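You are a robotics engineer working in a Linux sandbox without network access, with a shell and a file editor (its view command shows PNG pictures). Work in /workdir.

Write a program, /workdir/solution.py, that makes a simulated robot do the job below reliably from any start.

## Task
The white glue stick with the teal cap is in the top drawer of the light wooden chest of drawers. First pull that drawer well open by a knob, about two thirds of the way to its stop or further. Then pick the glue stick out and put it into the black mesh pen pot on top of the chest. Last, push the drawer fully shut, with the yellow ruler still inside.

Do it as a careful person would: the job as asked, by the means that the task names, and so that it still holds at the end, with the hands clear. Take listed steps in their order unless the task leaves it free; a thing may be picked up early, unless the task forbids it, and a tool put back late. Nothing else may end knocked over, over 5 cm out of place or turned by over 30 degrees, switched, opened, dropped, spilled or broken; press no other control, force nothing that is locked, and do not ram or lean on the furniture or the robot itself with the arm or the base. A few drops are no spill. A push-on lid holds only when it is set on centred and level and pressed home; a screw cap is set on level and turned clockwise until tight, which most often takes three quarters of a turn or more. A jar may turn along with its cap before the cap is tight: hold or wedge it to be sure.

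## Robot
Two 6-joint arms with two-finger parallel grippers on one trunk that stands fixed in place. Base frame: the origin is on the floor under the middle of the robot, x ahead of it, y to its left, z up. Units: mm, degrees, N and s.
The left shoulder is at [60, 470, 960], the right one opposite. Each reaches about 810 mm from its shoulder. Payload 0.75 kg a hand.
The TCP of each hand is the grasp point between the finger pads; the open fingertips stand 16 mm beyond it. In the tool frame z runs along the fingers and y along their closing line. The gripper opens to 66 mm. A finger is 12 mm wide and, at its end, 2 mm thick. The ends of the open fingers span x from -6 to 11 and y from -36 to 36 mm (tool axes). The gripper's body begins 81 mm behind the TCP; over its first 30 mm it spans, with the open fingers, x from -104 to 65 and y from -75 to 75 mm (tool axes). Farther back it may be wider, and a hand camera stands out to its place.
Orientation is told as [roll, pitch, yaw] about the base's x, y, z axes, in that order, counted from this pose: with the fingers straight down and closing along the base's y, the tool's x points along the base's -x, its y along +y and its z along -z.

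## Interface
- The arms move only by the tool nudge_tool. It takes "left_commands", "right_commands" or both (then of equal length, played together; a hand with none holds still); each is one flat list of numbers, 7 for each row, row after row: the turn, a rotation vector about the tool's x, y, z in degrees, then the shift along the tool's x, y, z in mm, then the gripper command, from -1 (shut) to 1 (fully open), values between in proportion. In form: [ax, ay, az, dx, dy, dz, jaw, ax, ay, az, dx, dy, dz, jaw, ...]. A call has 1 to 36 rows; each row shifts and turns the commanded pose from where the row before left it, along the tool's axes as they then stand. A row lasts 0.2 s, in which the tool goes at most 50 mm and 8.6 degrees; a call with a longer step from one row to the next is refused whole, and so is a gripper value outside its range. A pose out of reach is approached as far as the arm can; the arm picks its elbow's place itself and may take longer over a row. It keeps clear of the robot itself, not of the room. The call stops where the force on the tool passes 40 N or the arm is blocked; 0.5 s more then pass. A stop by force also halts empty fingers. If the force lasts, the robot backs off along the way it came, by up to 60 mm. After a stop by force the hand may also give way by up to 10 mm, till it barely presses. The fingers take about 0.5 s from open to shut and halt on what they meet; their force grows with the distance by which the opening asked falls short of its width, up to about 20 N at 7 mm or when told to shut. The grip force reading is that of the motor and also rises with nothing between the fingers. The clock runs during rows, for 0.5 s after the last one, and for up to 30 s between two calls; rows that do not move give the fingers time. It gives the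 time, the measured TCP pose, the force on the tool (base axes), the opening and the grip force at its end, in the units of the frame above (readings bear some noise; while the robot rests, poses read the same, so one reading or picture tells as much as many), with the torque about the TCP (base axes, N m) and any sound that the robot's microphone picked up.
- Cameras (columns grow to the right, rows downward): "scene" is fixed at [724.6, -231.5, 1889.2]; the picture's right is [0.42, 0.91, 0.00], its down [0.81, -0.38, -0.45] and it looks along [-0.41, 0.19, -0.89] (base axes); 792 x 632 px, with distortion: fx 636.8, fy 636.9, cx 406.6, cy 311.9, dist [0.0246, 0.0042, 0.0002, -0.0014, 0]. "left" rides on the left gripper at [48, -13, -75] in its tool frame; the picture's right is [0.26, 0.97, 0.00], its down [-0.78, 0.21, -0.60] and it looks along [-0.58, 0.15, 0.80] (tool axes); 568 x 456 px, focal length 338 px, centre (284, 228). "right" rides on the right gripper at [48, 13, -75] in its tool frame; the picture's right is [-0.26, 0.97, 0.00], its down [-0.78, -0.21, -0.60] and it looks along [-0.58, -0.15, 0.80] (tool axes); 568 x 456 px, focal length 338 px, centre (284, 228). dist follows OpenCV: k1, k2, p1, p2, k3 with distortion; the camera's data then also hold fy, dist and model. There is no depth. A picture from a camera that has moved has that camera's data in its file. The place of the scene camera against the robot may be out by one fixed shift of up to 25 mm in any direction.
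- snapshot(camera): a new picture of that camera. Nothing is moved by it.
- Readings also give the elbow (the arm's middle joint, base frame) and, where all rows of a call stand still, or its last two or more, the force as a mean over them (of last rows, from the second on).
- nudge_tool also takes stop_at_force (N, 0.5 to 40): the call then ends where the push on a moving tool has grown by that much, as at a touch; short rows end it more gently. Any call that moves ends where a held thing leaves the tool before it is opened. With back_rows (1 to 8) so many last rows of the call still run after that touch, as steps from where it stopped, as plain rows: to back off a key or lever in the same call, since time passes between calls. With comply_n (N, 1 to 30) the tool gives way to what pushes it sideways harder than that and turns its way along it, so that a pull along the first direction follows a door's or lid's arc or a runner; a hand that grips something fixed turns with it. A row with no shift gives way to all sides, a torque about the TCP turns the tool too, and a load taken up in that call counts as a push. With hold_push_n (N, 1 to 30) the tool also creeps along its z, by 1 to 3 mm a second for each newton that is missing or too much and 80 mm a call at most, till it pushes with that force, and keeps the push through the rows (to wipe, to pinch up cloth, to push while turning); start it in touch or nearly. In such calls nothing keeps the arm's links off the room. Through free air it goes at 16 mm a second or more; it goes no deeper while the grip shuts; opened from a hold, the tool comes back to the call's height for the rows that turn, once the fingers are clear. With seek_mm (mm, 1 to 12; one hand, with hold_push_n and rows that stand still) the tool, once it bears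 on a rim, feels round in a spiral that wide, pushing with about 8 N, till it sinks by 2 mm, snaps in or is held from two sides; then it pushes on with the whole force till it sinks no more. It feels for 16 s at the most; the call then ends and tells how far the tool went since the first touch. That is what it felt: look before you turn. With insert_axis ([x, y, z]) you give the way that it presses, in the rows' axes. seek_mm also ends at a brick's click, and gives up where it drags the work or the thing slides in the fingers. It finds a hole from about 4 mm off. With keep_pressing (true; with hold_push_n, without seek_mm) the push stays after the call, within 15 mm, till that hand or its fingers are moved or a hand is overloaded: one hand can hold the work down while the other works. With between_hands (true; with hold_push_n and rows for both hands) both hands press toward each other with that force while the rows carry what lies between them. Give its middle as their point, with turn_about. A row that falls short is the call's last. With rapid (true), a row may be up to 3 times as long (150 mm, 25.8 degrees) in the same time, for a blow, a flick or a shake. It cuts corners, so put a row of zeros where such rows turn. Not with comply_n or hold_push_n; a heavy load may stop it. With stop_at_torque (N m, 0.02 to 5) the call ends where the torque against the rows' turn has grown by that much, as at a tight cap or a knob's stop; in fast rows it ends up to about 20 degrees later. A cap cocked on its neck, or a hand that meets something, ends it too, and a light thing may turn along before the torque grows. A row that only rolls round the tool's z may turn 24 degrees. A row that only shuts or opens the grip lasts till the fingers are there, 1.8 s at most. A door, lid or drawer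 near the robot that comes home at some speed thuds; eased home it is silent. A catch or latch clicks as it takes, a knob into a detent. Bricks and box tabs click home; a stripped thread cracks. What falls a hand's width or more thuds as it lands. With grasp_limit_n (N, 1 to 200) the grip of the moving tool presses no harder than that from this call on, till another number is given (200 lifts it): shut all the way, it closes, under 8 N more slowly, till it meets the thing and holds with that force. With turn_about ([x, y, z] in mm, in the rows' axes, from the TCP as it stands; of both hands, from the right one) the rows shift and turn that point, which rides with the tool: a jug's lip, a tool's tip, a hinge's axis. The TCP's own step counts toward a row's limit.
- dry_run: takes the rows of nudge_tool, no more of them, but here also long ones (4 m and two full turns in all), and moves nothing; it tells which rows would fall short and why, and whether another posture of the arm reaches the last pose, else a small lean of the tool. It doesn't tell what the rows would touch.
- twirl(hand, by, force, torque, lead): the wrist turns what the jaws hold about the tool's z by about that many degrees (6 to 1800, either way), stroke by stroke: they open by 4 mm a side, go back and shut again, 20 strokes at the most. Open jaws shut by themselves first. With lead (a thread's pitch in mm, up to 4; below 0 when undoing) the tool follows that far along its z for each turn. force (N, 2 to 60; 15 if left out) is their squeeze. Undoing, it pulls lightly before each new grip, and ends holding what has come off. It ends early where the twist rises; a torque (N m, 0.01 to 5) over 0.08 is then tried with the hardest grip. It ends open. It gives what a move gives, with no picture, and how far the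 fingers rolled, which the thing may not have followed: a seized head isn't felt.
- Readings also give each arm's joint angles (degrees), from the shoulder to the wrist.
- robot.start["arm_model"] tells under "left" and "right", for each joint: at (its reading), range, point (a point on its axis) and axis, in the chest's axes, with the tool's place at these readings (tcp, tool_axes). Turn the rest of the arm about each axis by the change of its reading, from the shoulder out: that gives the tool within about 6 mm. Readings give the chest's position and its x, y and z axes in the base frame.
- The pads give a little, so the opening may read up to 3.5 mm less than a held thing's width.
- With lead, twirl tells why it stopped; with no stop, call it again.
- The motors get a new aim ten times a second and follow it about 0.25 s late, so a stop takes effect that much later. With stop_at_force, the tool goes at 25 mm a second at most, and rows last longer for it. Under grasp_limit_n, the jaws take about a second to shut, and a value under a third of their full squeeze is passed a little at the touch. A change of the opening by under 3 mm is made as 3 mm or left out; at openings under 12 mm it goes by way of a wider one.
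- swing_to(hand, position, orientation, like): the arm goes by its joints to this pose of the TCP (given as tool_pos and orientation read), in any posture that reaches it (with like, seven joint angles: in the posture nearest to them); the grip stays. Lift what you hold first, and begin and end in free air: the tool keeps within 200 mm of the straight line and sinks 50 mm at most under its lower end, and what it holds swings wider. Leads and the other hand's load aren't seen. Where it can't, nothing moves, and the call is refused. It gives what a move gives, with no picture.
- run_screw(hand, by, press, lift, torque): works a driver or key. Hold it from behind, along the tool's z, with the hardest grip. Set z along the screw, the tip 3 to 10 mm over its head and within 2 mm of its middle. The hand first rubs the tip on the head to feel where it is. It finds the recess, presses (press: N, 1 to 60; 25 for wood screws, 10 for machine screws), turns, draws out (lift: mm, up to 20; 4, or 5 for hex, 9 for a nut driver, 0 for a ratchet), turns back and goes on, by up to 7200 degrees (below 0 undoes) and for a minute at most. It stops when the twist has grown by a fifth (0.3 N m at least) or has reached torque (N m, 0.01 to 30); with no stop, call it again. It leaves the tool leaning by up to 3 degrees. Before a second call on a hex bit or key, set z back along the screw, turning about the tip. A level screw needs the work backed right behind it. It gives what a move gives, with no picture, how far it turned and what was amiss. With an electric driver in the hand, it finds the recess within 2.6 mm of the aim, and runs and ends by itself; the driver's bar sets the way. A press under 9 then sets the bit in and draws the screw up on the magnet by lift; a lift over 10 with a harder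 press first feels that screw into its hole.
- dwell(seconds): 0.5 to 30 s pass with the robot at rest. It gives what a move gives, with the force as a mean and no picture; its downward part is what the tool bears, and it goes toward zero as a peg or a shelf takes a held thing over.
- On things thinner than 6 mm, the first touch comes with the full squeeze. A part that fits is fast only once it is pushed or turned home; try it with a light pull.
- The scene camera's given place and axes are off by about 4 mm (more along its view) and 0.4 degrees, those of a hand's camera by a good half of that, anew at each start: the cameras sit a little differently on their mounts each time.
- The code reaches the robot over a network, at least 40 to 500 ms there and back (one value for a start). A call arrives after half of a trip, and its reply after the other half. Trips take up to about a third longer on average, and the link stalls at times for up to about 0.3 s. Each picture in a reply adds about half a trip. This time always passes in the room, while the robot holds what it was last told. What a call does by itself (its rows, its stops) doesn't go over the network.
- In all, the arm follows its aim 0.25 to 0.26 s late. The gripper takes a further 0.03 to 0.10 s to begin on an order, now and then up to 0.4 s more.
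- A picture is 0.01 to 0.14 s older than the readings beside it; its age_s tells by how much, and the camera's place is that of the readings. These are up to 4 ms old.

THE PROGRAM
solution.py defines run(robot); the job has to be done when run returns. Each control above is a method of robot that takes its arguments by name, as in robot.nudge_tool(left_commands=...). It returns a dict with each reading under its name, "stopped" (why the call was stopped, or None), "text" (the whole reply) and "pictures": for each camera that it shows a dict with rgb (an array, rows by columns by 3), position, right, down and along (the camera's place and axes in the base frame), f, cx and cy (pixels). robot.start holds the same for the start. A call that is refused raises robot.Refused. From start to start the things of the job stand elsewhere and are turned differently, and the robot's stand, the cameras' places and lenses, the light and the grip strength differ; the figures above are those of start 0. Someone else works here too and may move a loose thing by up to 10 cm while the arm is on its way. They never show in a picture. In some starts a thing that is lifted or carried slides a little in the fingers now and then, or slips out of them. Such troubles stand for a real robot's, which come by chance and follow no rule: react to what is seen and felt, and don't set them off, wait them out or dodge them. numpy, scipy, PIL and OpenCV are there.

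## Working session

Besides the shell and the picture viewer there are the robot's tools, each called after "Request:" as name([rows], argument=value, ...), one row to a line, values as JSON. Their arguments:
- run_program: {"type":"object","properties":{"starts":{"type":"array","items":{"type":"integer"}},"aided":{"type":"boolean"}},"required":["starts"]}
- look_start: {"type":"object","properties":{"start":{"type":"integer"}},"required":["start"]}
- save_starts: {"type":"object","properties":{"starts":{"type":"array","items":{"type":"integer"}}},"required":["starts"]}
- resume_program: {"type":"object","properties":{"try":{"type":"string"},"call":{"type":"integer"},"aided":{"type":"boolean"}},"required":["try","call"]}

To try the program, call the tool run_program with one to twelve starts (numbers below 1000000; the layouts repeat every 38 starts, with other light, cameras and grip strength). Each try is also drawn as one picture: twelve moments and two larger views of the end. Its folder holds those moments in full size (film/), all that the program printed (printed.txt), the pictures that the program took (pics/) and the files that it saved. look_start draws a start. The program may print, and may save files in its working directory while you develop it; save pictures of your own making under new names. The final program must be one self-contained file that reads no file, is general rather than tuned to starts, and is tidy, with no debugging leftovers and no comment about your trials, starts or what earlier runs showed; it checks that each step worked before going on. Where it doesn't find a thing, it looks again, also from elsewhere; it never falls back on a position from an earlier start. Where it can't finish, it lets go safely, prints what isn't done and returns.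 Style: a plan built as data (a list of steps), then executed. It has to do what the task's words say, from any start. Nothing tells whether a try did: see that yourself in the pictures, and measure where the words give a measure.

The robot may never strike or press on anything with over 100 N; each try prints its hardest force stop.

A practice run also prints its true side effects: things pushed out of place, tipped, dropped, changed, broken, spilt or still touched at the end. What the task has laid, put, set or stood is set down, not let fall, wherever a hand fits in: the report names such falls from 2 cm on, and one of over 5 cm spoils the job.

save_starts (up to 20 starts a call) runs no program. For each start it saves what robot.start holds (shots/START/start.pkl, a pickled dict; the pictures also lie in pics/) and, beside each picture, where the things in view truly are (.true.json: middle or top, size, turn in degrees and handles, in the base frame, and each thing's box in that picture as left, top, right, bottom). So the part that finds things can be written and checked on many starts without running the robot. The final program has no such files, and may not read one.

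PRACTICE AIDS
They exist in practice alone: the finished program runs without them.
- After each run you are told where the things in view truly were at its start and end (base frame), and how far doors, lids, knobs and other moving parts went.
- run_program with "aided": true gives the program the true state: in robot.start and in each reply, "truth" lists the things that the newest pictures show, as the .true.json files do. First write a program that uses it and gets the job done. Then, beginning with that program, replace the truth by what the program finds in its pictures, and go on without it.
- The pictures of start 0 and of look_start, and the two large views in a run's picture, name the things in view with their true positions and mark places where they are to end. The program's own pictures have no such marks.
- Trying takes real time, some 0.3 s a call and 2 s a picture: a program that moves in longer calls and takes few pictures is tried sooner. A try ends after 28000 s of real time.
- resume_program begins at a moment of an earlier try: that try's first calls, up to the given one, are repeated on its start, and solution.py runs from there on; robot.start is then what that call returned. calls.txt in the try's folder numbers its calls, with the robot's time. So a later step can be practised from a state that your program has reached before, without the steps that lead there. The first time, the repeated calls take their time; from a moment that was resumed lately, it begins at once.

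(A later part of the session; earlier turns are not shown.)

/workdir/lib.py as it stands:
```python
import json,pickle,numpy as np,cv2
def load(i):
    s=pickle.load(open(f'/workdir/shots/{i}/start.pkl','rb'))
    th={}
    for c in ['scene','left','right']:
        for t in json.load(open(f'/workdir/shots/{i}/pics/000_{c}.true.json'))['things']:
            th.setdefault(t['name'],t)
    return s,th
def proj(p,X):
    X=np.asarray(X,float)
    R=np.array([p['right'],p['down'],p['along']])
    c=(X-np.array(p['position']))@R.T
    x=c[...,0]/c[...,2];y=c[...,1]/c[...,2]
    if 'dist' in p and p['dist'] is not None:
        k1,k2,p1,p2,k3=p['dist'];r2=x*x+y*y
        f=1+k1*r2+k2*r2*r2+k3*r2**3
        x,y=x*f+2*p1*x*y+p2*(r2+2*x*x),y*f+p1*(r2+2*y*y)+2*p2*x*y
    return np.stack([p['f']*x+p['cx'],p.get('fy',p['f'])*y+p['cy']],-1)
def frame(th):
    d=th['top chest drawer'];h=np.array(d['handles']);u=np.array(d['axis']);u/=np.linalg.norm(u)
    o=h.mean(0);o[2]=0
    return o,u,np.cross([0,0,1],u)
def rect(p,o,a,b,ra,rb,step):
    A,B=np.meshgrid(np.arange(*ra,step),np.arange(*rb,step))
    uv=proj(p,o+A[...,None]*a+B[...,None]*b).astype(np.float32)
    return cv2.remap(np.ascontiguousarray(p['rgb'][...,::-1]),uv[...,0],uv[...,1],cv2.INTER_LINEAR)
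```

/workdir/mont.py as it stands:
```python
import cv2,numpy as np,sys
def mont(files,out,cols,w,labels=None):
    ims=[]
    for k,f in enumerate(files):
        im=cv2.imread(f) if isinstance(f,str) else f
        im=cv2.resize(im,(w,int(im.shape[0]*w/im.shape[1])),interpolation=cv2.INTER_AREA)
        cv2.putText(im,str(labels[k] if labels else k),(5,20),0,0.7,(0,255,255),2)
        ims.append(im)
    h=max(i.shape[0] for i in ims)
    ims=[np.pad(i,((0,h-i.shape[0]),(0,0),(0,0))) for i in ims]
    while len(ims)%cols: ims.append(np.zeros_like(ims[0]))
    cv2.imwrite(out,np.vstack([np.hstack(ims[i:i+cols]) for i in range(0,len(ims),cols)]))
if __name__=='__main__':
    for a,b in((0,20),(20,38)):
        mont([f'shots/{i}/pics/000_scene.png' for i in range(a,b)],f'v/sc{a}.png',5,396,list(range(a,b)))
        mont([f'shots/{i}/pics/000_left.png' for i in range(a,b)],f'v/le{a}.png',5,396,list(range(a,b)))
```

View /workdir/v/a.png

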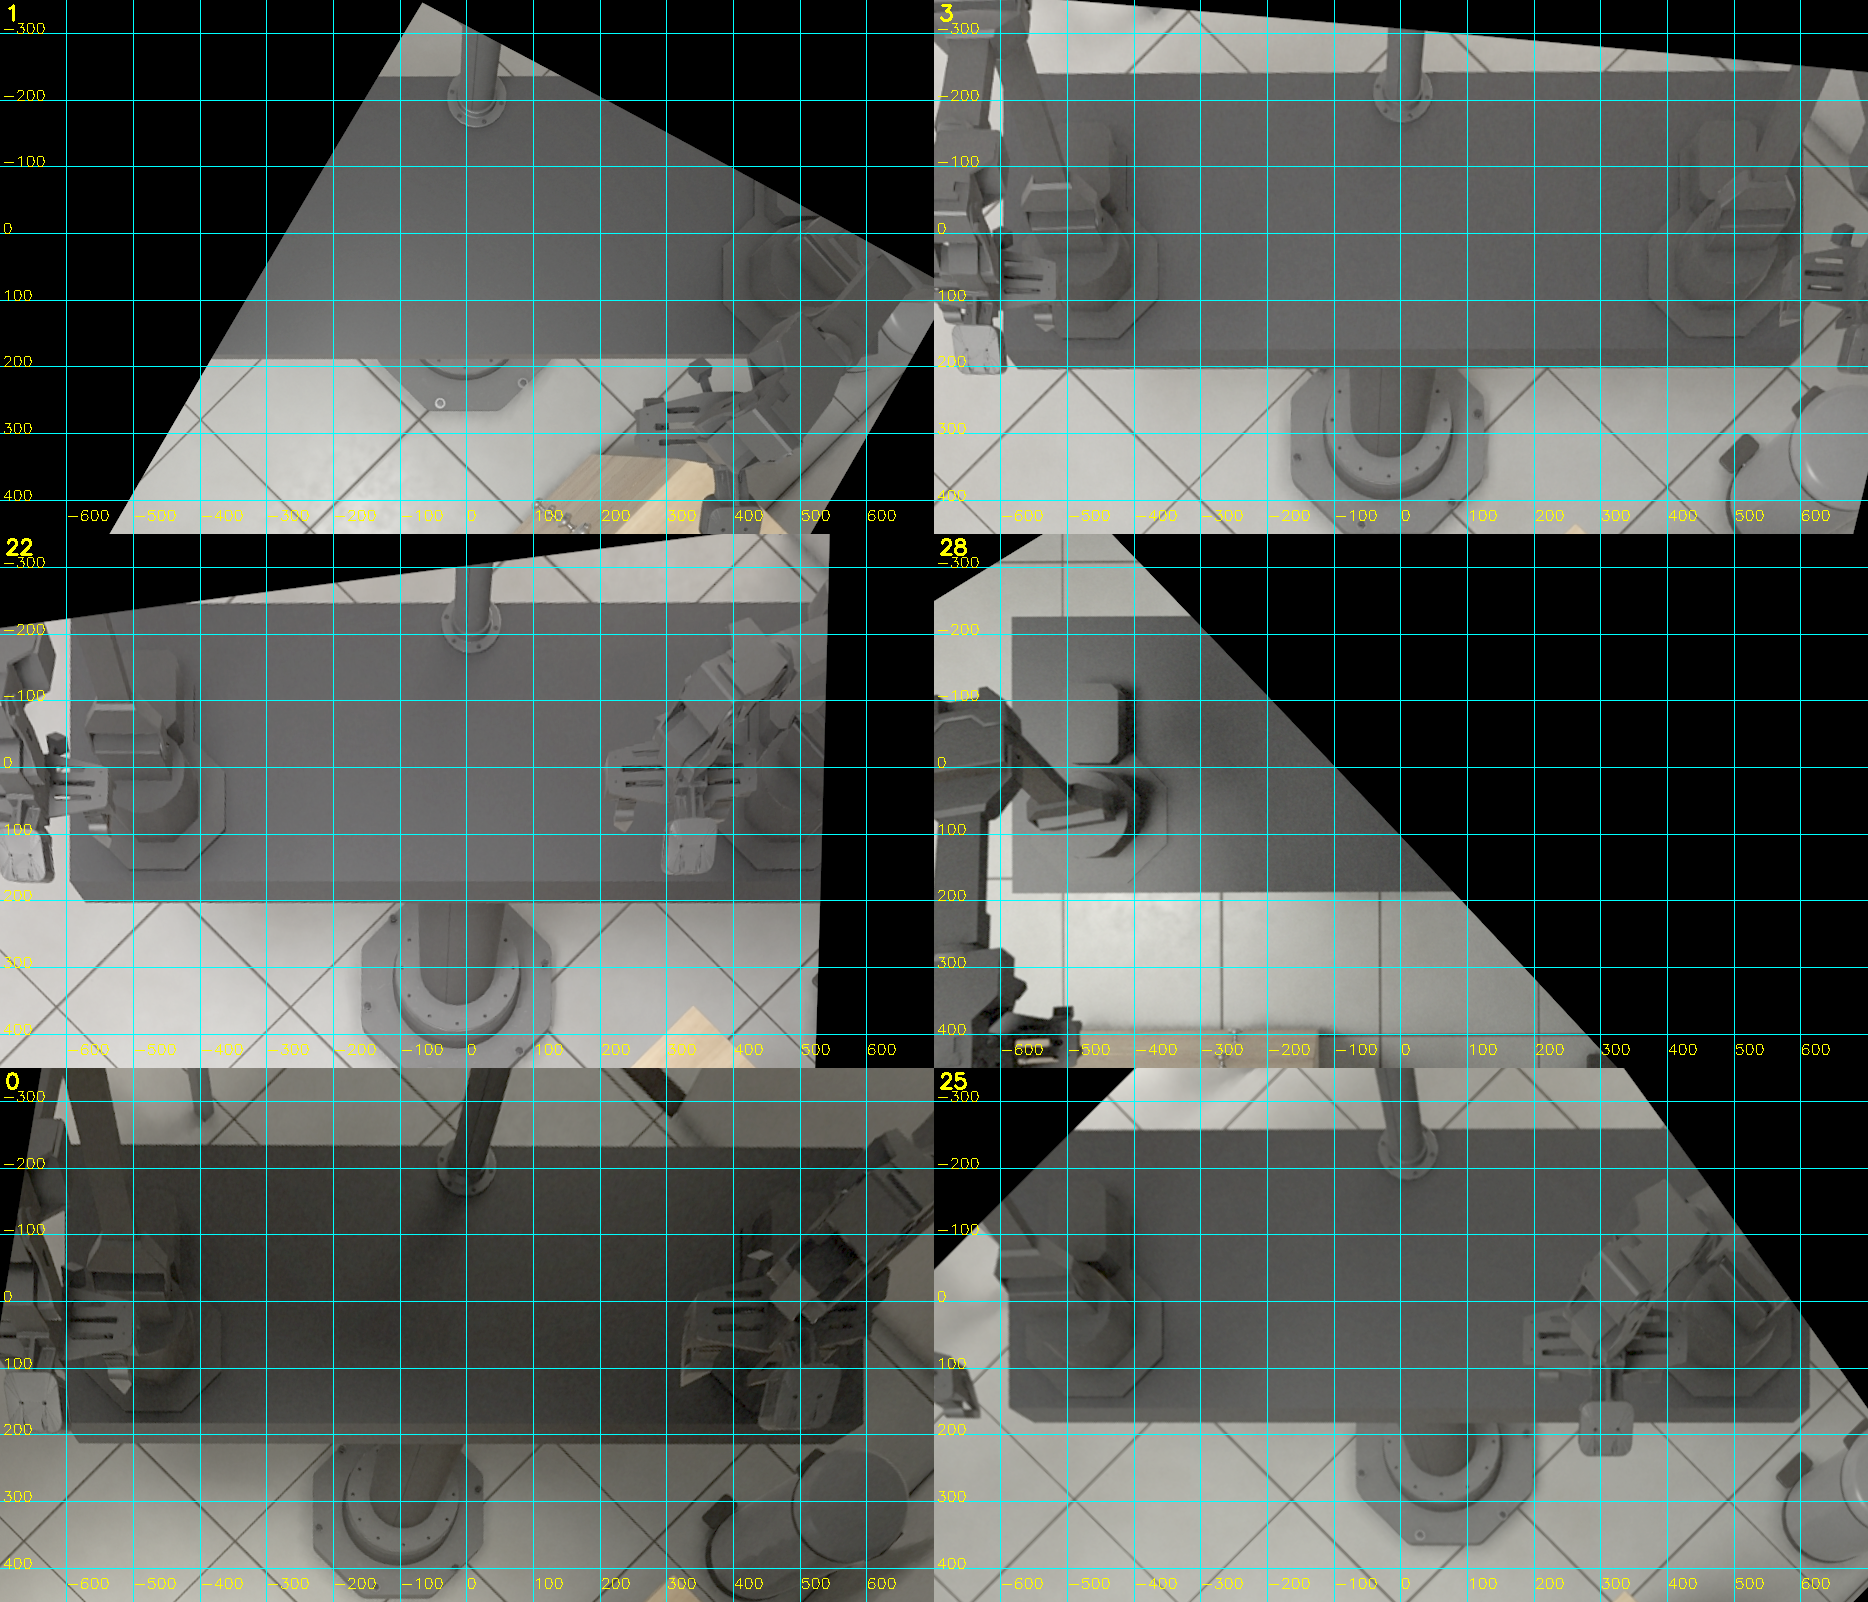

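```bash
cd /workdir; cat > kin.py <<'E'
import numpy as np
from scipy.spatial.transform import Rotation as Rot
L1,L2,L3,BEND=305.9,300.0,199.7,np.degrees(np.arctan2(60,300))
LO=np.array([-175,-104,2,-175,-105,-175.]);HI=np.array([175,70,178,175,126,175.])
def rz(a):
    a=np.radians(a);c,s=np.cos(a),np.sin(a);return np.array([[c,-s,0],[s,c,0],[0,0,1]])
def ry(a):
    a=np.radians(a);c,s=np.cos(a),np.sin(a);return np.array([[c,0,s],[0,1,0],[-s,0,c]])
def rx(a):
    a=np.radians(a);c,s=np.cos(a),np.sin(a);return np.array([[1,0,0],[0,c,-s],[0,s,c]])
def unit(v): v=np.asarray(v,float);return v/np.linalg.norm(v)
def shoulder(side): return np.array([60,470 if side=='left' else -470,960.])
def sg(side): return np.array([-1,1,1,-1,1,-1.]) if side=='left' else np.ones(6)
def fk(side,q):
    q=np.asarray(q)*sg(side);A=rz(q[0]);S=shoulder(side)
    e=S+A@ry(q[1]+BEND)[:,2]*L1;F=A@ry(q[1]+q[2]);w=e+F[:,2]*L2
    R=F@rz(q[3])@ry(q[4])@rz(q[5])
    return w+R[:,2]*L3,R,e,w
def wrap(a): return (a+180)%360-180
def ik(side,p,R):
    d=p-R[:,2]*L3-shoulder(side);D=np.linalg.norm(d)
    if D>L1+L2-.5 or D<60: return []
    q1=np.degrees(np.arctan2(d[1],d[0]));r=np.hypot(d[0],d[1])
    el=np.degrees(np.arccos((D*D-L1*L1-L2*L2)/(2*L1*L2)))
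    up=np.degrees(np.arctan2(r,d[2]))-np.degrees(np.arccos((D*D+L1*L1-L2*L2)/(2*L1*D)))
    q2=up-BEND;q3=el+BEND
    M=(rz(q1)@ry(q2+q3)).T@R
    b=np.degrees(np.arccos(np.clip(M[2,2],-1,1)));a=np.degrees(np.arctan2(M[1,2],M[0,2]));c=np.degrees(np.arctan2(M[2,1],-M[2,0]))
    out=[]
    for s in (np.array([q1,q2,q3,a,b,c]),np.array([q1,q2,q3,wrap(a+180),-b,wrap(c+180)])):
        s=s*sg(side)
        if (s>LO).all() and (s<HI).all(): out.append(s)
    return out
def ori2R(o): return rz(o[2])@ry(o[1])@rx(o[0])@np.diag([-1.,1,-1])
E
cat > t1.py <<'E'
from lib import *
from kin import *
s,th=load(0)
for side in('left','right'):
    q=np.delete(s['arm_model'][side]['at'],2);p,R,e,w=fk(side,q);print(p,s[side+'_tool_pos'],np.abs(R-ori2R(s[side+'_orientation'])).max(),ik(side,p,R))
seen=set()
for i in range(38):
    s,th=load(i);o,u,v=frame(th)
    key=tuple(o.round())
    if key in seen: continue
    seen.add(key)
    H=np.array(th['top chest drawer']['handles'])
    print(i,H[0])
    for side in('left','right'):
      for k in(0,1):
        ok=[]
        for al in range(0,61,10):
          for ph in range(-90,91,15):
            rad=np.cos(np.radians(ph))*np.array([0,0,1.])+np.sin(np.radians(ph))*v
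            z=-u*np.cos(np.radians(al))-rad*np.sin(np.radians(al))
            y=unit(np.cross(rad,-u));x=np.cross(y,z);R=np.column_stack([x,y,z])
            good=True;reach=0
            for t in range(0,261,20):
                p=H[k]+u*t
                sol=ik(side,p,R);w=p-z*L3
                if not sol or (w[0]<230 and w[2]<900): good=False;break
                reach=max(reach,np.linalg.norm(w-shoulder(side)))
            if good: ok.append((al,ph,int(reach)))
        if ok: print('   ',side,k,len(ok),'min al',[o_ for o_ in ok if o_[0]==min(a for a,_,_ in ok if True)][:3],'min reach',min(ok,key=lambda a:a[2]))
E
python3 t1.py
```

```text
[ 303.34687806  183.1503385  1185.1494296 ] [303.2, 183.5, 1185.3] 0.0010971348165673325 [array([ 49.63,  10.41,  51.63,   0.13, 118.54,  49.67])]
[ 300.67003721 -470.28460142 1158.39267023] [300.4, -470.3, 1158.3] 0.0007134005635472975 [array([ 5.000e-02, -1.928e+01,  9.079e+01, -1.500e-01,  1.089e+02,
       -2.300e-01])]
0 [555. 132. 786.]
    left 0 3 min al [(50, -30, 584)] min reach (60, -45, 531)
1 [449. 168. 786.]
    left 0 8 min al [(40, -15, 577)] min reach (60, -45, 475)
2 [449.  97. 786.]
    left 0 2 min al [(60, -45, 545), (60, -30, 571)] min reach (60, -45, 545)
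    right 0 16 min al [(40, -15, 548), (40, 0, 539), (40, 15, 533)] min reach (40, 15, 533)
    right 1 16 min al [(20, -60, 552), (20, -45, 553), (20, -30, 556)] min reach (30, -60, 551)
3 [590.  97. 786.]
    left 0 1 min al [(60, -45, 575)] min reach (60, -45, 575)
4 [590. 238. 786.]
    left 0 17 min al [(20, -60, 552), (20, -45, 559)] min reach (60, -45, 445)
7 [626. 132. 786.]
    left 0 7 min al [(50, -75, 557), (50, -60, 563), (50, -45, 581)] min reach (60, -75, 528)
8 [520.  97. 786.]
    left 0 2 min al [(60, -45, 556), (60, -30, 584)] min reach (60, -45, 556)
    right 0 8 min al [(20, 45, 553)] min reach (20, 45, 553)
9 [520. 168. 786.]
    left 0 6 min al [(50, -30, 540), (50, -15, 571)] min reach (60, -45, 487)
10 [590. 168. 786.]
    left 0 7 min al [(40, -45, 563), (40, -30, 584)] min reach (60, -45, 509)
12 [555. 203. 786.]
    left 0 8 min al [(40, -15, 567)] min reach (60, -45, 464)
15 [626. 203. 786.]
    left 0 18 min al [(30, -60, 563)] min reach (60, -75, 465)
20 [661. 168. 786.]
    left 0 9 min al [(50, -75, 538), (50, -60, 544), (50, -45, 562)] min reach (60, -75, 510)
28 [ 536. -349.  786.]
    right 0 15 min al [(40, -15, 361), (40, 0, 347), (40, 15, 338)] min reach (40, 15, 338)
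    right 1 15 min al [(40, -15, 410), (40, 0, 430), (40, 15, 453)] min reach (50, -30, 405)
```

```bash
cd /workdir; cat > probe1.py <<'E'
import pickle
class Arm:
    def __init__(s,robot,side):
        s.r=robot;s.side=side;s.take(robot.start);s.p,s.R=s.mp.copy(),s.mR.copy();s.jaw=1;s.log=[]
    def take(s,r):
        s.last=r;s.mp=np.array(r[s.side+'_tool_pos']);s.mR=ori2R(r[s.side+'_orientation']);s.q=np.delete(r[s.side+'_joint angles'],2)
    def send(s,poses,**k):
        rows=[];p,R=s.p,s.R
        for P,Q in poses:
            rows+=list(np.degrees(Rot.from_matrix(R.T@Q).as_rotvec()))+list(R.T@(P-p))+[s.jaw];p,R=P,Q
        r=s.r.nudge_tool(**{s.side+'_commands':[float(x) for x in rows]},**k);s.take(r);s.p,s.R=p,R
        print('cmd',p.round(1),'err',(s.mp-p).round(1),np.degrees(Rot.from_matrix(s.mR@R.T).as_rotvec()).round(1),'F',r[s.side+'_force'],'q',s.q,r['stopped'],r['time'],list(r.get('pictures',{})))
        return r
    def line(s,p,R,step=30,**k):
        rv=Rot.from_matrix(s.R.T@R).as_rotvec();n=int(max(1,np.ceil(np.linalg.norm(p-s.p)/step),np.ceil(np.degrees(np.linalg.norm(rv))/6)))
        return s.send([(s.p+(p-s.p)*i/n,s.R@Rot.from_rotvec(rv*i/n).as_matrix()) for i in range(1,n+1)],**k)
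    def snap(s,c=None):
        r=s.r.snapshot(camera=c or s.side);s.log.append(r);return r
def run(robot):
    a=Arm(robot,'left')
    d=[t for t in robot.start['truth'] if t['name']=='top chest drawer'][0] if isinstance(robot.start['truth'],list) else None
    print(robot.start['truth'])
    K=np.array(d['handles'][0]);u=unit(d['axis']);up=np.array([0,0,1.]);v=np.cross(up,u)
    for i in range(3): r=a.send([(a.p,a.R)])
    print(r['text'])
    p0=a.p.copy()
    for dx in (30,0,30,0):
        a.line(p0+[dx,0,0],a.R)
        a.send([(a.p,a.R)]*2)
    def ori(al,ph):
        rad=np.cos(np.radians(ph))*up+np.sin(np.radians(ph))*v
        z=-u*np.cos(np.radians(al))-rad*np.sin(np.radians(al));y=unit(np.cross(rad,-u));return np.column_stack([np.cross(y,z),y,z])
    R=ori(35,-30)
    a.line(K-R[:,2]*150+up*150,R);r=a.snap();print(r['text'],r.keys())
    for dist in (150,100,60,40):
        a.line(K-R[:,2]*dist,R);a.send([(a.p,a.R)]*2);a.snap()
    a.snap('scene')
    for i in range(3): a.send([(a.p,a.R)]*2)
    print(robot.dry_run(left_commands=[0,0,0,0,0,-100,1])['text'])
    pickle.dump(a.log,open('probe1.pkl','wb'))
E
cat kin.py probe1.py > solution.py
```

```text
(no output)
```

Request:
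run_program(starts=[4], aided=true)

```text
start 4: the program ran to its end; ended at 25 s after 30 calls; force stops 0; side effects: none; picture: runs/005_start4/film.png
truly, at the start (base frame, mm): top chest drawer middle [853.0, 217.0, 767.0], slid to 0.0 (shut 0.0, open 343.0); pen pot middle [710.0, 235.0, 949.0], turned 105.0 degrees
truly, at the end (base frame, mm): top chest drawer middle [853.0, 217.0, 767.0], slid to 0.0 (shut 0.0, open 343.0); pen pot middle [710.0, 235.0, 949.0], turned 105.0 degrees; desk fan speed dial middle [716.0, 391.0, 947.0], turned to 0.0 degrees (shut 0.0, open 120.0); kitchen timer middle [868.0, 147.0, 917.0], turned -45.0 degrees; dial middle [868.0, 147.0, 948.0], turned to 0.0 degrees (shut 0.0, open 355.0); desk fan middle [766.0, 440.0, 1099.0], turned -45.0 degrees; second chest drawer middle [852.0, 216.0, 579.0], slid to 0.0 (shut 0.0, open 343.0); desk fan vanes middle [736.0, 411.0, 1165.0], turned to 0.0 degrees (shut 0.0, open 180.0)
truly, parts that move: top chest drawer slides from 0 (shut) to 343 (open) mm: 0 at the start, 0 to 0 on the way, 0 at the end; desk fan speed dial turns from 0 (shut) to 120 (open) degrees: 0 at the start, 0 to 0 on the way, 0 at the end; desk fan vanes turns from 0 (shut) to 180 (open) degrees: 0 at the start, 0 to 0 on the way, 0 at the end; dial turns from 0 (shut) to 355 (open) degrees: 0 at the start, 0 to 0 on the way, 0 at the end; second chest drawer slides from 0 (shut) to 343 (open) mm: 0 at the start, 0 to 0 on the way, 0 at the end
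1185.6] err [ 2.3 -2.4 -6.3] [ 0.6  0.7 -0. ] F [11.5, -11.3, 13.0] q [4.880e+01 1.500e+00 6.480e+01 1.000e-01 1.152e+02 4.880e+01] None 5.9 []
cmd [ 309.2  218.7 1185.6] err [-5.   1.1  0.3] [-0.5 -0.3  0. ] F [-9.6, 10.1, -14.5] q [4.560e+01 3.800e+00 6.040e+01 1.000e-01 1.157e+02 4.560e+01] None 6.7 []
cmd [ 309.2  218.7 1185.6] err [-3.5  0.8  0.9] [-0.5 -0.3  0.1] F [-10.2, 9.4, -14.7] q [4.550e+01 4.100e+00 6.000e+01 1.000e-01 1.159e+02 4.560e+01] None 7.7 []
cmd [ 279.2  218.7 1185.6] err [ 3.8 -2.1 -4.3] [ 0.5  0.6 -0. ] F [10.8, -10.8, 12.6] q [4.860e+01 1.700e+00 6.410e+01 1.000e-01 1.155e+02 4.860e+01] None 8.5 []
cmd [ 279.2  218.7 1185.6] err [ 2.6 -2.5 -4.5] [ 0.6  0.6 -0. ] F [10.8, -10.5, 11.1] q [4.880e+01 1.600e+00 6.430e+01 1.000e-01 1.155e+02 4.880e+01] None 9.5 []
cmd [ 472.7  181.5 1010.5] err [-2.4 -1.   1. ] [-0.5  0.7 -0.7] F [-8.9, 12.4, -2.2] q [ 54.9  20.8  90.  -63.5  71.3 138.8] None 12.9 []
taken dict_keys(['stopped', 'text', 'taken', 'truth', 'pictures'])
cmd [472.7 181.5 860.5] err [-0.7 -0.5  5.3] [-0.7 -0.1  0.2] F [2.5, -2.5, 3.4] q [ 54.8  35.7  96.8 -72.4  63.5 161.7] None 14.6 []
cmd [472.7 181.5 860.5] err [-0.7 -0.5  4.7] [-0.6 -0.1  0.1] F [1.0, -2.0, 5.2] q [ 54.9  35.8  96.9 -72.6  63.5 161.8] None 15.6 []
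cmd [511.8 200.4 835.7] err [-4.5 -0.1  1.7] [-0.1  0.4 -0.1] F [-9.4, 9.0, 5.8] q [ 49.7  40.3  94.8 -76.5  59.3 162.4] None 16.8 []
cmd [511.8 200.4 835.7] err [-3.8 -0.4  1.2] [-0.1  0.3 -0.2] F [-7.7, 6.8, 4.6] q [ 49.7  40.4  94.7 -76.7  59.2 162.6] None 17.7 []
cmd [543.1 215.4 815.8] err [-3.3  1.   1.7] [-0.2  0.4 -0.1] F [-10.3, 9.6, 4.9] q [ 45.3  44.3  91.4 -79.6  56.1 162.5] None 18.9 []
cmd [543.1 215.4 815.8] err [-2.3  1.   1.2] [-0.2  0.4 -0.1] F [-9.9, 7.7, 5.7] q [ 45.3  44.4  91.3 -79.7  56.  162.5] None 19.9 []
cmd [558.7 222.9 805.9] err [-3.7  0.1  1.8] [-0.3  0.4  0.1] F [-10.9, 7.8, 6.1] q [ 43.4  46.5  89.3 -80.8  54.8 162.4] None 20.8 []
cmd [558.7 222.9 805.9] err [-3.2 -0.   1.7] [-0.3  0.3  0. ] F [-9.6, 7.9, 5.4] q [ 43.4  46.5  89.2 -80.8  54.8 162.4] None 21.8 []
cmd [558.7 222.9 805.9] err [-3.1 -0.1  1.9] [-0.3  0.3  0. ] F [-9.3, 7.1, 6.4] q [ 43.4  46.5  89.2 -80.8  54.7 162.4] None 23.1 []
cmd [558.7 222.9 805.9] err [-2.9 -0.2  1.9] [-0.4  0.4  0. ] F [-8.5, 6.2, 4.9] q [ 43.4  46.6  89.1 -80.8  54.7 162.4] None 24.1 []
cmd [558.7 222.9 805.9] err [-2.7 -0.3  1.9] [-0.4  0.3 -0. ] F [-7.8, 5.9, 5.5] q [ 43.4  46.6  89.1 -80.8  54.7 162.4] None 25.0 []
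every row is in reach
```

```bash
cd /workdir; ls -R runs/005_start4 | head -60; head -c 5000 runs/005_start4/printed.txt; cat runs/005_start4/calls.txt | head -5; python3 -c "
from mont import mont;import glob
mont(sorted(glob.glob('runs/005_start4/pics/*left.png'))[1:]+sorted(glob.glob('runs/005_start4/pics/*scene.png'))[1:],'v/a.png',3,568)"
```

```text
runs/005_start4:
calls.txt
film
film.png
pics
printed.txt
probe1.pkl
solution.py

runs/005_start4/film:
00_0s.png
01_0s.png
02_6s.png
03_6s.png
04_13s.png
05_13s.png
06_19s.png
07_19s.png
08_22s.png
09_22s.png
10_25s.png
11_25s.png

runs/005_start4/pics:
000_left.json
000_left.png
000_right.json
000_right.png
000_scene.json
000_scene.png
015_left.json
015_left.png
018_left.json
018_left.png
021_left.json
021_left.png
025_left.json
025_left.png
028_left.json
028_left.png
029_scene.json
029_scene.png
[{'name': 'top chest drawer', 'centre': [853.0, 217.0, 767.0], 'handles': [[590.0, 238.0, 786.0], [875.0, -46.0, 786.0]], 'moves': 'slides', 'axis': [-0.71, -0.71, 0.0], 'now': 0.0, 'shut_open': [0.0, 343.0]}, {'name': 'pen pot', 'centre': [710.0, 235.0, 949.0], 'size': [80.0, 80.0, 98.0], 'yaw': 105.0, 'tilt': 0, 'foot_top_z': [900.0, 998.0]}]
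cmd [ 279.2  218.7 1185.6] err [ 0.   0.1 -0.1] [0. 0. 0.] F [3.4, -5.4, 8.3] q [4.890e+01 6.000e-01 6.450e+01 1.000e-01 1.153e+02 4.890e+01] None 0.8 []
cmd [ 279.2  218.7 1185.6] err [ 0.   0.1 -0.2] [0. 0. 0.] F [3.4, -5.5, 7.4] q [4.890e+01 6.000e-01 6.460e+01 1.000e-01 1.153e+02 4.890e+01] None 1.6 []
cmd [ 279.2  218.7 1185.6] err [ 0.   0.1 -0.3] [0. 0. 0.] F [3.6, -5.7, 7.5] q [4.890e+01 6.000e-01 6.460e+01 1.000e-01 1.153e+02 4.890e+01] None 2.4 []
time: 2.4
left_tool_pos: [279.2, 218.8, 1185.3]
left_orientation: [0.4, 0.3, 0.0]
left_force: [3.6, -5.7, 7.5]
left_mean force: [3.83, -4.86, 7.57]
left_moment: [0.29, 0.19, 0.08]
left_grip_width: 65.9
left_gripper_force: 0.1
left_joint angles: [48.9, 0.6, 0.0, 64.6, 0.1, 115.3, 48.9]
left_elbow: [100.9, 423.0, 1259.0]
right_tool_pos: [300.3, -470.1, 1158.4]
right_orientation: [0.0, 0.4, 0.2]
right_force: [-0.6, -0.1, -2.4]
right_mean force: [-0.4, 0.8, -1.99]
right_moment: [-0.05, -0.34, -0.03]
right_grip_width: 65.9
right_gripper_force: 0.0
right_joint angles: [0.0, -19.3, 0.0, 90.8, 0.0, 108.9, -0.2]
right_elbow: [16.9, -469.7, 1262.9]
left joints allow a turn about the tool's z of: [220.0, -120.0]
chest position: [-0.0, -0.0, 960.0]
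chest axes: [[1.0, 0.0, 0.0], [0.0, 1.0, 0.0], [0.0, 0.0, 1.0]]
cmd [ 309.2  218.7 1185.6] err [-3.5  0.8  0.9] [-0.5 -0.3  0. ] F [-10.2, 9.0, -13.8] q [4.560e+01 4.100e+00 5.990e+01 1.000e-01 1.159e+02 4.560e+01] None 3.2 []
cmd [ 309.2  218.7 1185.6] err [-2.5  0.5  1.2] [-0.5 -0.4  0.1] F [-11.5, 9.3, -13.1] q [4.54e+01 4.30e+00 5.96e+01 1.00e-01 1.16e+02 4.55e+01] None 4.2 []
cmd [ 279.2  218.7 1185.6] err [ 3.2 -2.4 -5.4] [ 0.6  0.6 -0. ] F [11.2, -11.7, 13.0] q [4.870e+01 1.600e+00 6.450e+01 1.000e-01 1.153e+02 4.870e+01] None 5.0 []
cmd [ 279.2  218.7 1185.6] err [ 2.3 -2.4 -6.3] [ 0.6  0.7 -0. ] F [11.5, -11.3, 13.0] q [4.880e+01 1.500e+00 6.480e+01 1.000e-01 1.152e+02 4.880e+01] None 5.9 []
cmd [ 309.2  218.7 1185.6] err [-5.   1.1  0.3] [-0.5 -0.3  0. ] F [-9.6, 10.1, -14.5] q [4.560e+01 3.800e+00 6.040e+01 1.000e-01 1.157e+02 4.560e+01] None 6.7 []
cmd [ 309.2  218.7 1185.6] err [-3.5  0.8  0.9] [-0.5 -0.3  0.1] F [-10.2, 9.4, -14.7] q [4.550e+01 4.100e+00 6.000e+01 1.000e-01 1.159e+02 4.560e+01] None 7.7 []
cmd [ 279.2  218.7 1185.6] err [ 3.8 -2.1 -4.3] [ 0.5  0.6 -0. ] F [10.8, -10.8, 12.6] q [4.860e+01 1.700e+00 6.410e+01 1.000e-01 1.155e+02 4.860e+01] None 8.5 []
cmd [ 279.2  218.7 1185.6] err [ 2.6 -2.5 -4.5] [ 0.6  0.6 -0. ] F [10.8, -10.5, 11.1] q [4.880e+01 1.600e+00 6.430e+01 1.000e-01 1.155e+02 4.880e+01] None 9.5 []
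cmd [ 472.7  181.5 1010.5] err [-2.4 -1.   1. ] [-0.5  0.7 -0.7] F [-8.9, 12.4, -2.2] q [ 54.9  20.8  90.  -63.5  71.3 138.8] None 12.9 []
taken dict_keys(['stopped', 'text', 'taken', 'truth', 'pictures'])
cmd [472.7 181.5 860.5] err [-0.7 -0.5  5.3] [-0.7 -0.1  0.2] F [2.5, -2.5, 3.4] q [ 54.8  35.7  96.8 -72.4  63.5 161.7] None 14.6 []
cmd [472.7 181.5 860.5] err [-0.7 -0.5  4.7] [-0.6 -0.1  0.1] F [1.0, -2.0, 5.2] q [ 54.9  35.8  96.9 -72.6  63.5 161.8] None 15.6 []
cmd [511.8 200.4 835.7] err [-4.5 -0.1  1.7] [-0.1  0.4 -0.1] F [-9.4, 9.0, 5.8] q [ 49.7  40.3  94.8 -76.5  59.3 162.4] None 16.8 []
cmd [511.8 200.4 835.7] err [-3.8 -0.4  1.2] [-0.1  0.3 -0.2] F [-7.7, 6.8, 4.6] q [ 49.7  40.4  94.7 -76.7  59.2 162.6] None 17.7 []
cmd [543.1 215.4 815.8] err [-3.3  1.   1.7] [-0.2  0.4 -0.1] F [-10.3, 9.6, 4.9] q [ 45.3  44.3  91.4 -79.6  56.1 162.5] None 18.9 []
cmd [543.1 215.4 815.8] err [-2.3  1.   1.2] [-0.2  0.4 -0.1] F [-9.9, 7.7, 5.7] q [ 45.3  44.4  91.3 -79.7  56.  162.5] None 19.9 []
cmd [558.7 222.9 805.9] err [-3.7  0.1  1.8] [-0.3  0.4  0.1] F [-10.9, 7.8, 6.1] q [ 43.4  46.5  89.3 -80.8  54.8 162.4] None 20.8 []
cmd [558.7 222.9 805.9] err [-3.2 -0.   1.7] [-0.3  0.3  0. ] F [-9.6, 7.9, 5.4] q [ 43.4  46.5  89.2 -80.8  54.8 162.4] None 21.8 []
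cmd [558.7 222.9 805.9] err [-3.1 -0.1  1.9] [-0.3  0.3  0. ] F [-9.3, 7.1, 6.4] q [ 43.4  46.5  89.2 -80.8  54.7 162.4] None 23.1 []
cmd [558.7 222.9 805.9] err [-2.9 -0.2  1.9] [-0.4  0.4  0. ] F [-8.5, 6.2, 4.9] q [ 43.4  46.6  89.1 -80.8  54.7 162.4] None 24.1 []
cmd [558.7 222.9 805.9] err [-2.7 -0.3  1.9] [-0.4  0.3 -0. ] F [-7.8, 5.9, 5.5] q [ 43.4  46.6  89.1 -80.8  54.7 162.4] None 25.0 []
every row is in reach
1 0.8 s nudge_tool
2 1.6 s nudge_tool
3 2.4 s nudge_tool
4 3.2 s nudge_tool
5 4.2 s nudge_tool
```

View /workdir/v/a.png

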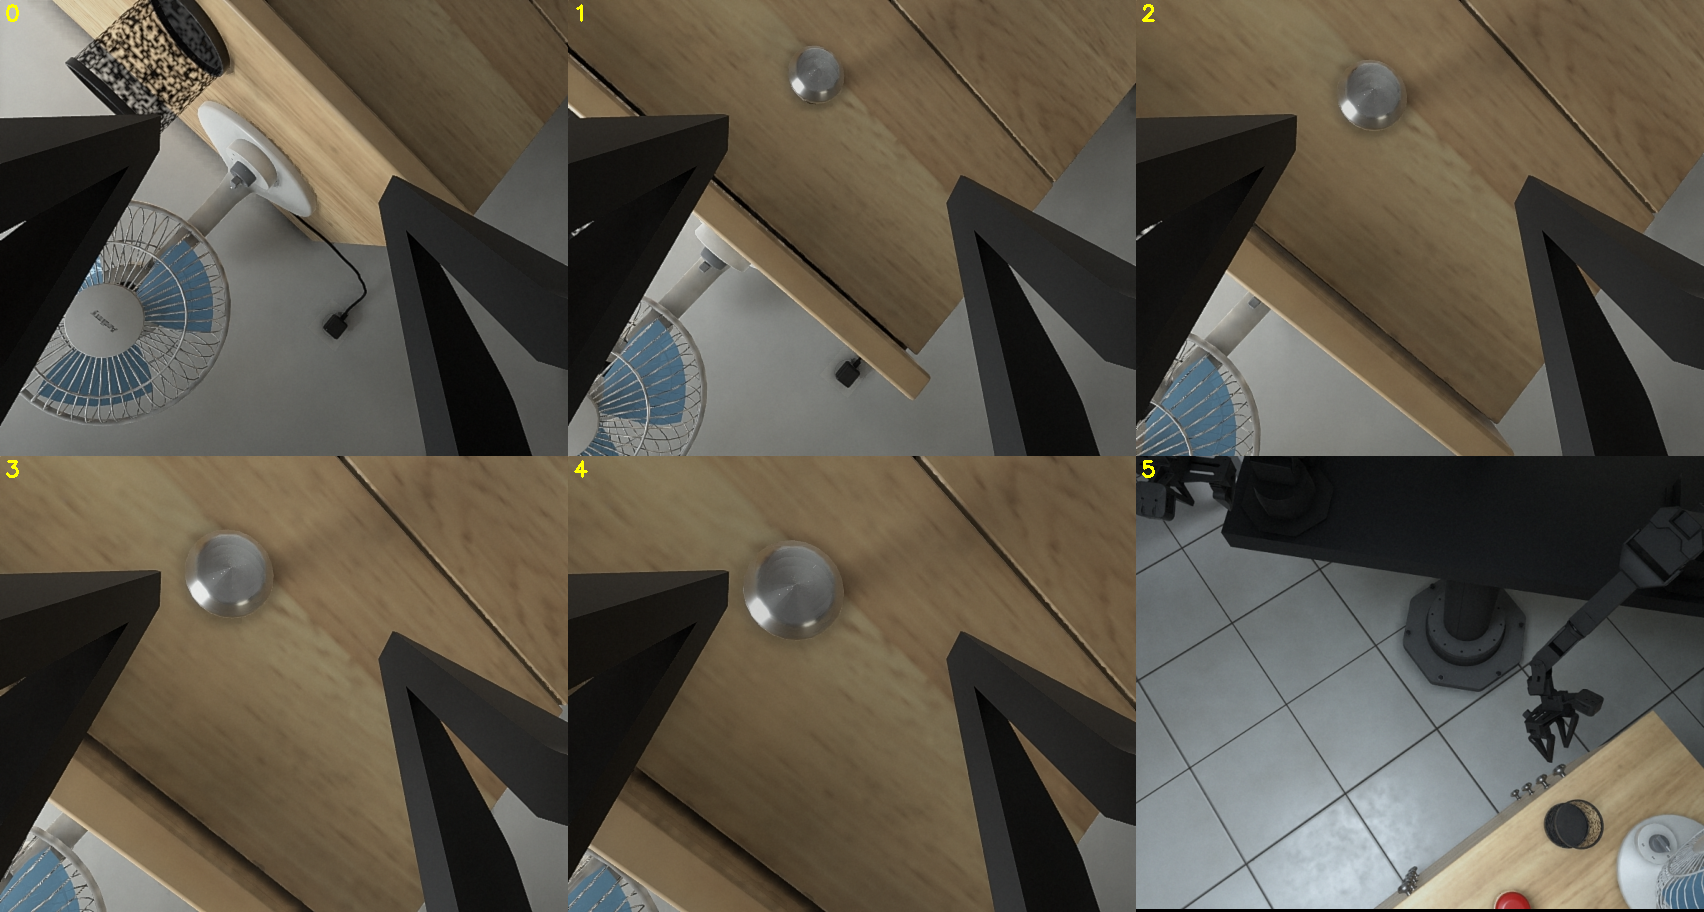

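View /workdir/runs/005_start4/film.png

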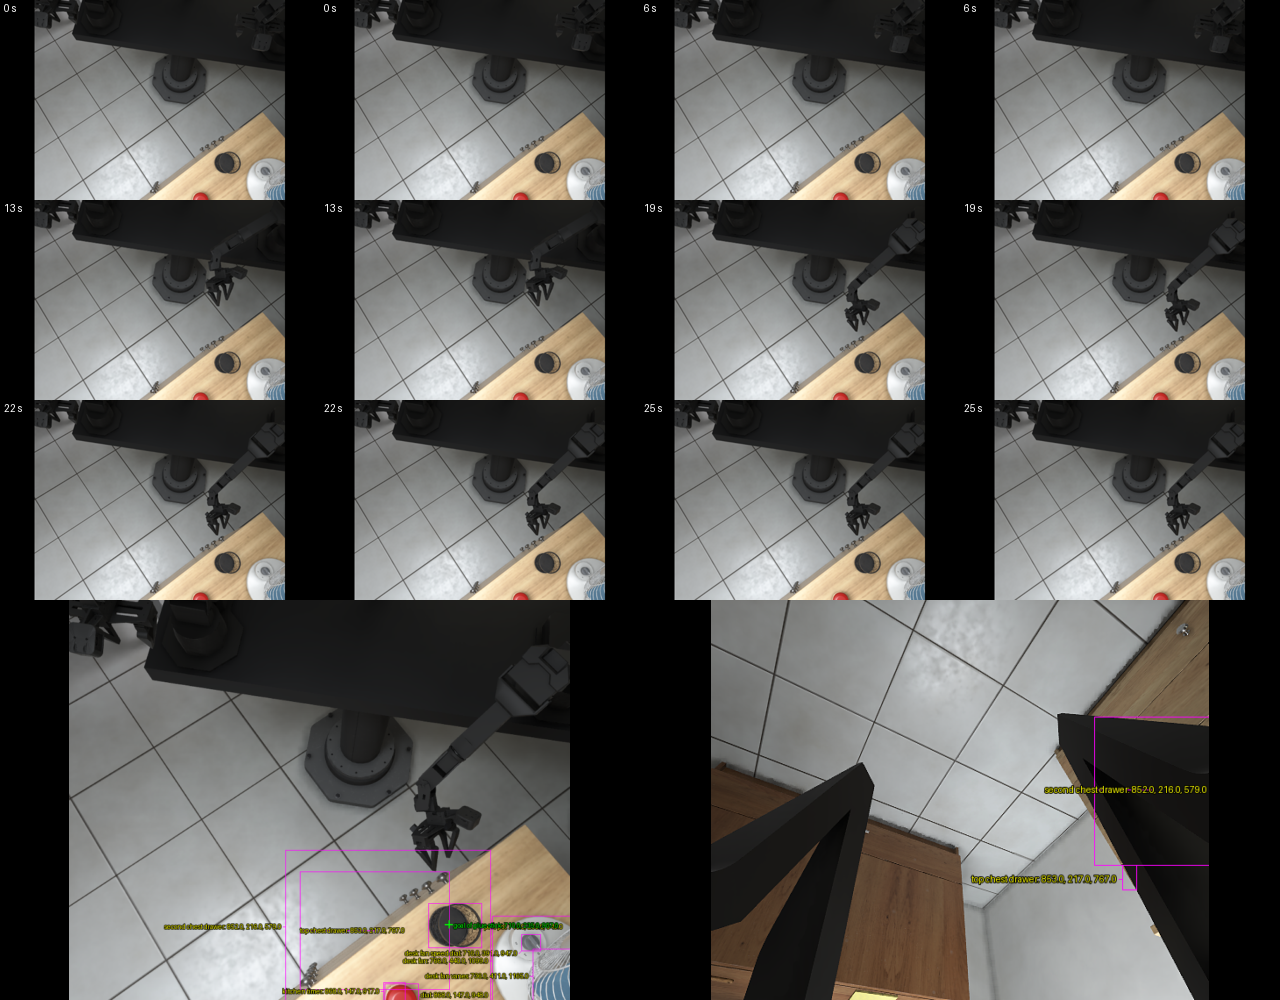

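```bash
cd /workdir; cat > t2.py <<'E'
from lib import *
from kin import *
log=pickle.load(open('runs/005_start4/probe1.pkl','rb'))
K=np.array([590.4,238.3,786]);u=unit([-1,-1,0]);v=np.cross([0,0,1],u);Z=np.array([0,0,1.])
ims=[]
for r in log[:5]:
    p=r['pictures']['left'];im=np.ascontiguousarray(p['rgb'][...,::-1])
    a=np.linspace(0,6.28,40)
    for x in proj(p,K+15*np.cos(a)[:,None]*v+15*np.sin(a)[:,None]*Z): cv2.circle(im,tuple(x.astype(int)),1,(0,255,0))
    O=K+201*v;O[2]=0
    def seg(A,B):
        for t in np.linspace(0,1,300):
            X=np.array(A)*(1-t)+np.array(B)*t;X=O+X[0]*u+X[1]*v+X[2]*Z
            if (X-p['position'])@p['along']>10: cv2.circle(im,tuple(proj(p,X).astype(int)),0,(0,255,255))
    seg((-13,-400,900),(-13,400,900));seg((-13,-400,900),(-463,-400,900));seg((-25,-395,880),(-25,395,880));seg((-25,-395,692),(-25,395,692));seg((-25,-395,880),(-25,-395,100))
    ims.append(im)
    print([ (t['name'],t.get('box')) for t in r['truth']])
from mont import mont
mont(ims,'v/a.png',3,568)
E
python3 t2.py
```

```text
[('top chest drawer', None), ('pen pot', None), ('desk fan speed dial', None), ('desk fan vanes', None), ('desk fan', None), ('dial', None), ('kitchen timer', None)]
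[('top chest drawer', None), ('pen pot', None), ('desk fan speed dial', None), ('kitchen timer', None), ('dial', None), ('desk fan', None)]
[('top chest drawer', None), ('pen pot', None), ('desk fan speed dial', None), ('kitchen timer', None), ('dial', None), ('desk fan', None), ('second chest drawer', None)]
[('top chest drawer', None), ('pen pot', None), ('desk fan speed dial', None), ('kitchen timer', None), ('dial', None), ('desk fan', None), ('second chest drawer', None)]
[('top chest drawer', None), ('pen pot', None), ('desk fan speed dial', None), ('kitchen timer', None), ('dial', None), ('desk fan', None), ('second chest drawer', None), ('desk fan vanes', None)]
```

View /workdir/v/a.png

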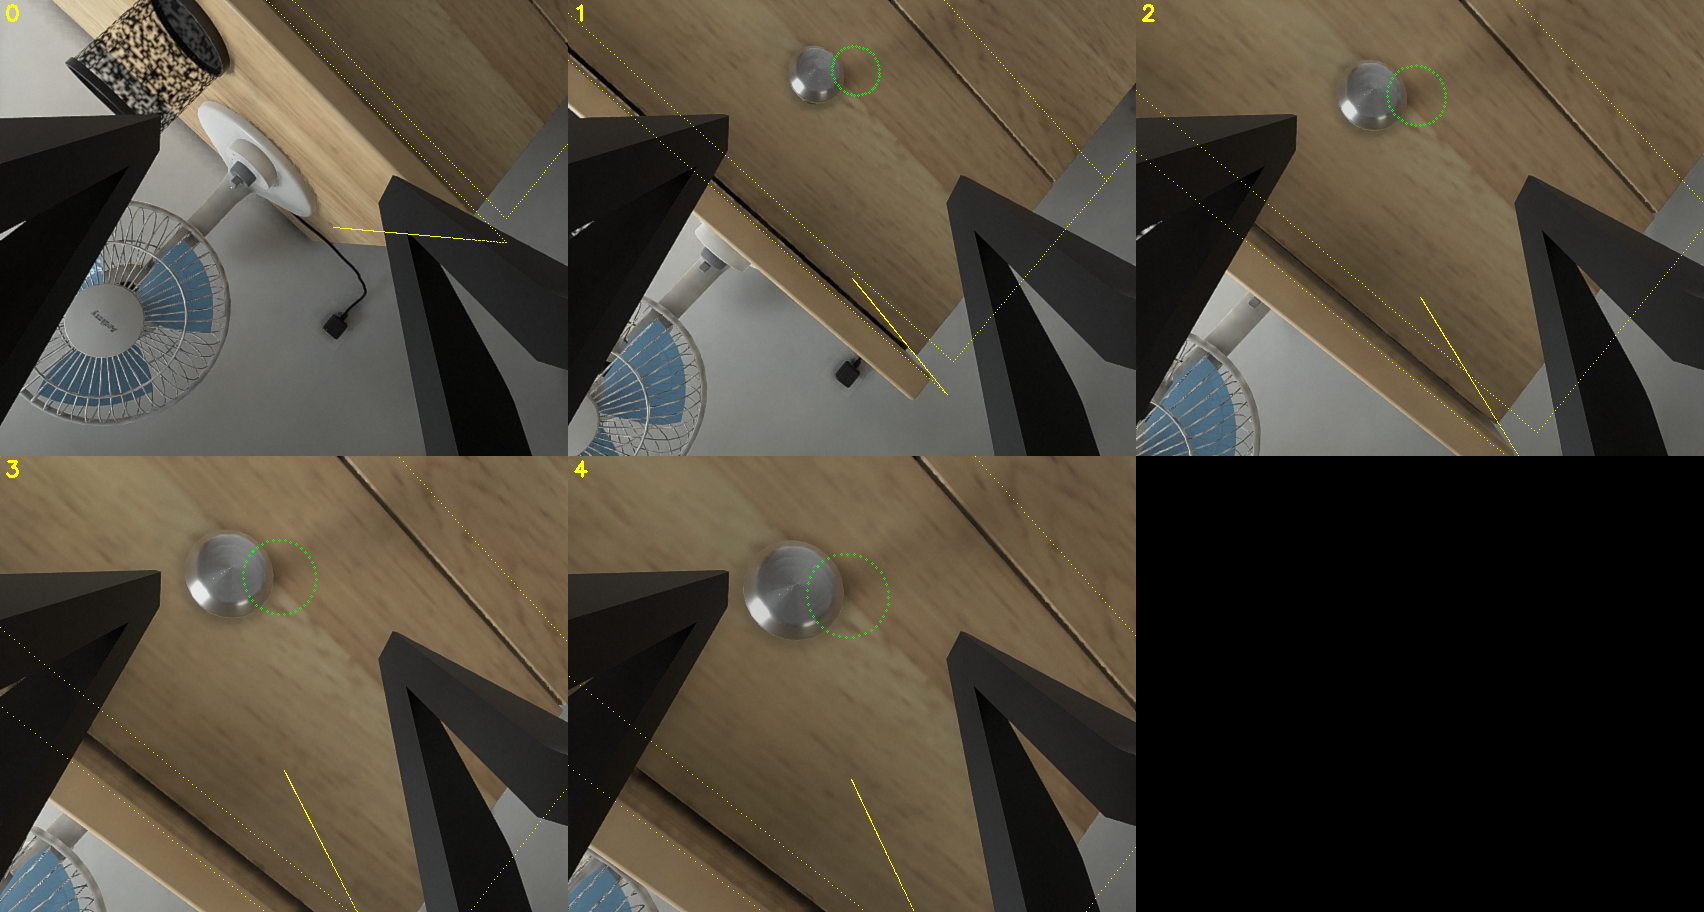

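```bash
cd /workdir; cat > t3.py <<'E'
from lib import *
from kin import *
from mont import mont
log=pickle.load(open('runs/005_start4/probe1.pkl','rb'))
C=[(248,74.5,28),(236,95,34.5),(229.5,118,44),(225.5,134,50)]
A=np.zeros((3,3));b=np.zeros(3);ims=[]
for r,c in zip(log[1:5],C):
    p=r['pictures']['left'];d=unit(p['along']+p['right']*(c[0]-p['cx'])/p['f']+p['down']*(c[1]-p['cy'])/p['f'])
    M=np.eye(3)-np.outer(d,d);A+=M;b+=M@p['position']
    im=p['rgb'][...,::-1];x,y=int(c[0]),int(c[1]);ims.append(cv2.resize(im[y-70:y+70,x-70:x+70],None,fx=3,fy=3,interpolation=cv2.INTER_CUBIC))
X=np.linalg.solve(A,b);print(X)
for r,c in zip(log[1:5],C):
    p=r['pictures']['left'];print(proj(p,X),(X-p['position'])@p['along'],2*c[2]*((X-p['position'])@p['along'])/p['f'])
for i,c,xy in((1,'scene',(410,193)),(1,'scene',(665,260)),(28,'right',(391,175)),(11,'left',(65,102))):
    s,th=load(i);im=s['pictures'][c]['rgb'][...,::-1];x,y=xy
    ims.append(cv2.resize(im[y-21:y+21,x-21:x+21],None,fx=10,fy=10,interpolation=cv2.INTER_CUBIC))
mont(ims,'v/a.png',4,420)
E
python3 t3.py
```

```text
[633.12973668 247.68043461 792.45767637]
[250.31734499  74.62250715] 243.71854351245912 40.367460623181636
[237.1619332   96.86066116] 205.06772506457355 41.85055613562725
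[227.51447086 117.75765403] 170.82062693202127 44.46085527955596
[222.53174307 131.70711168] 155.94173839100117 46.12296314433634
```

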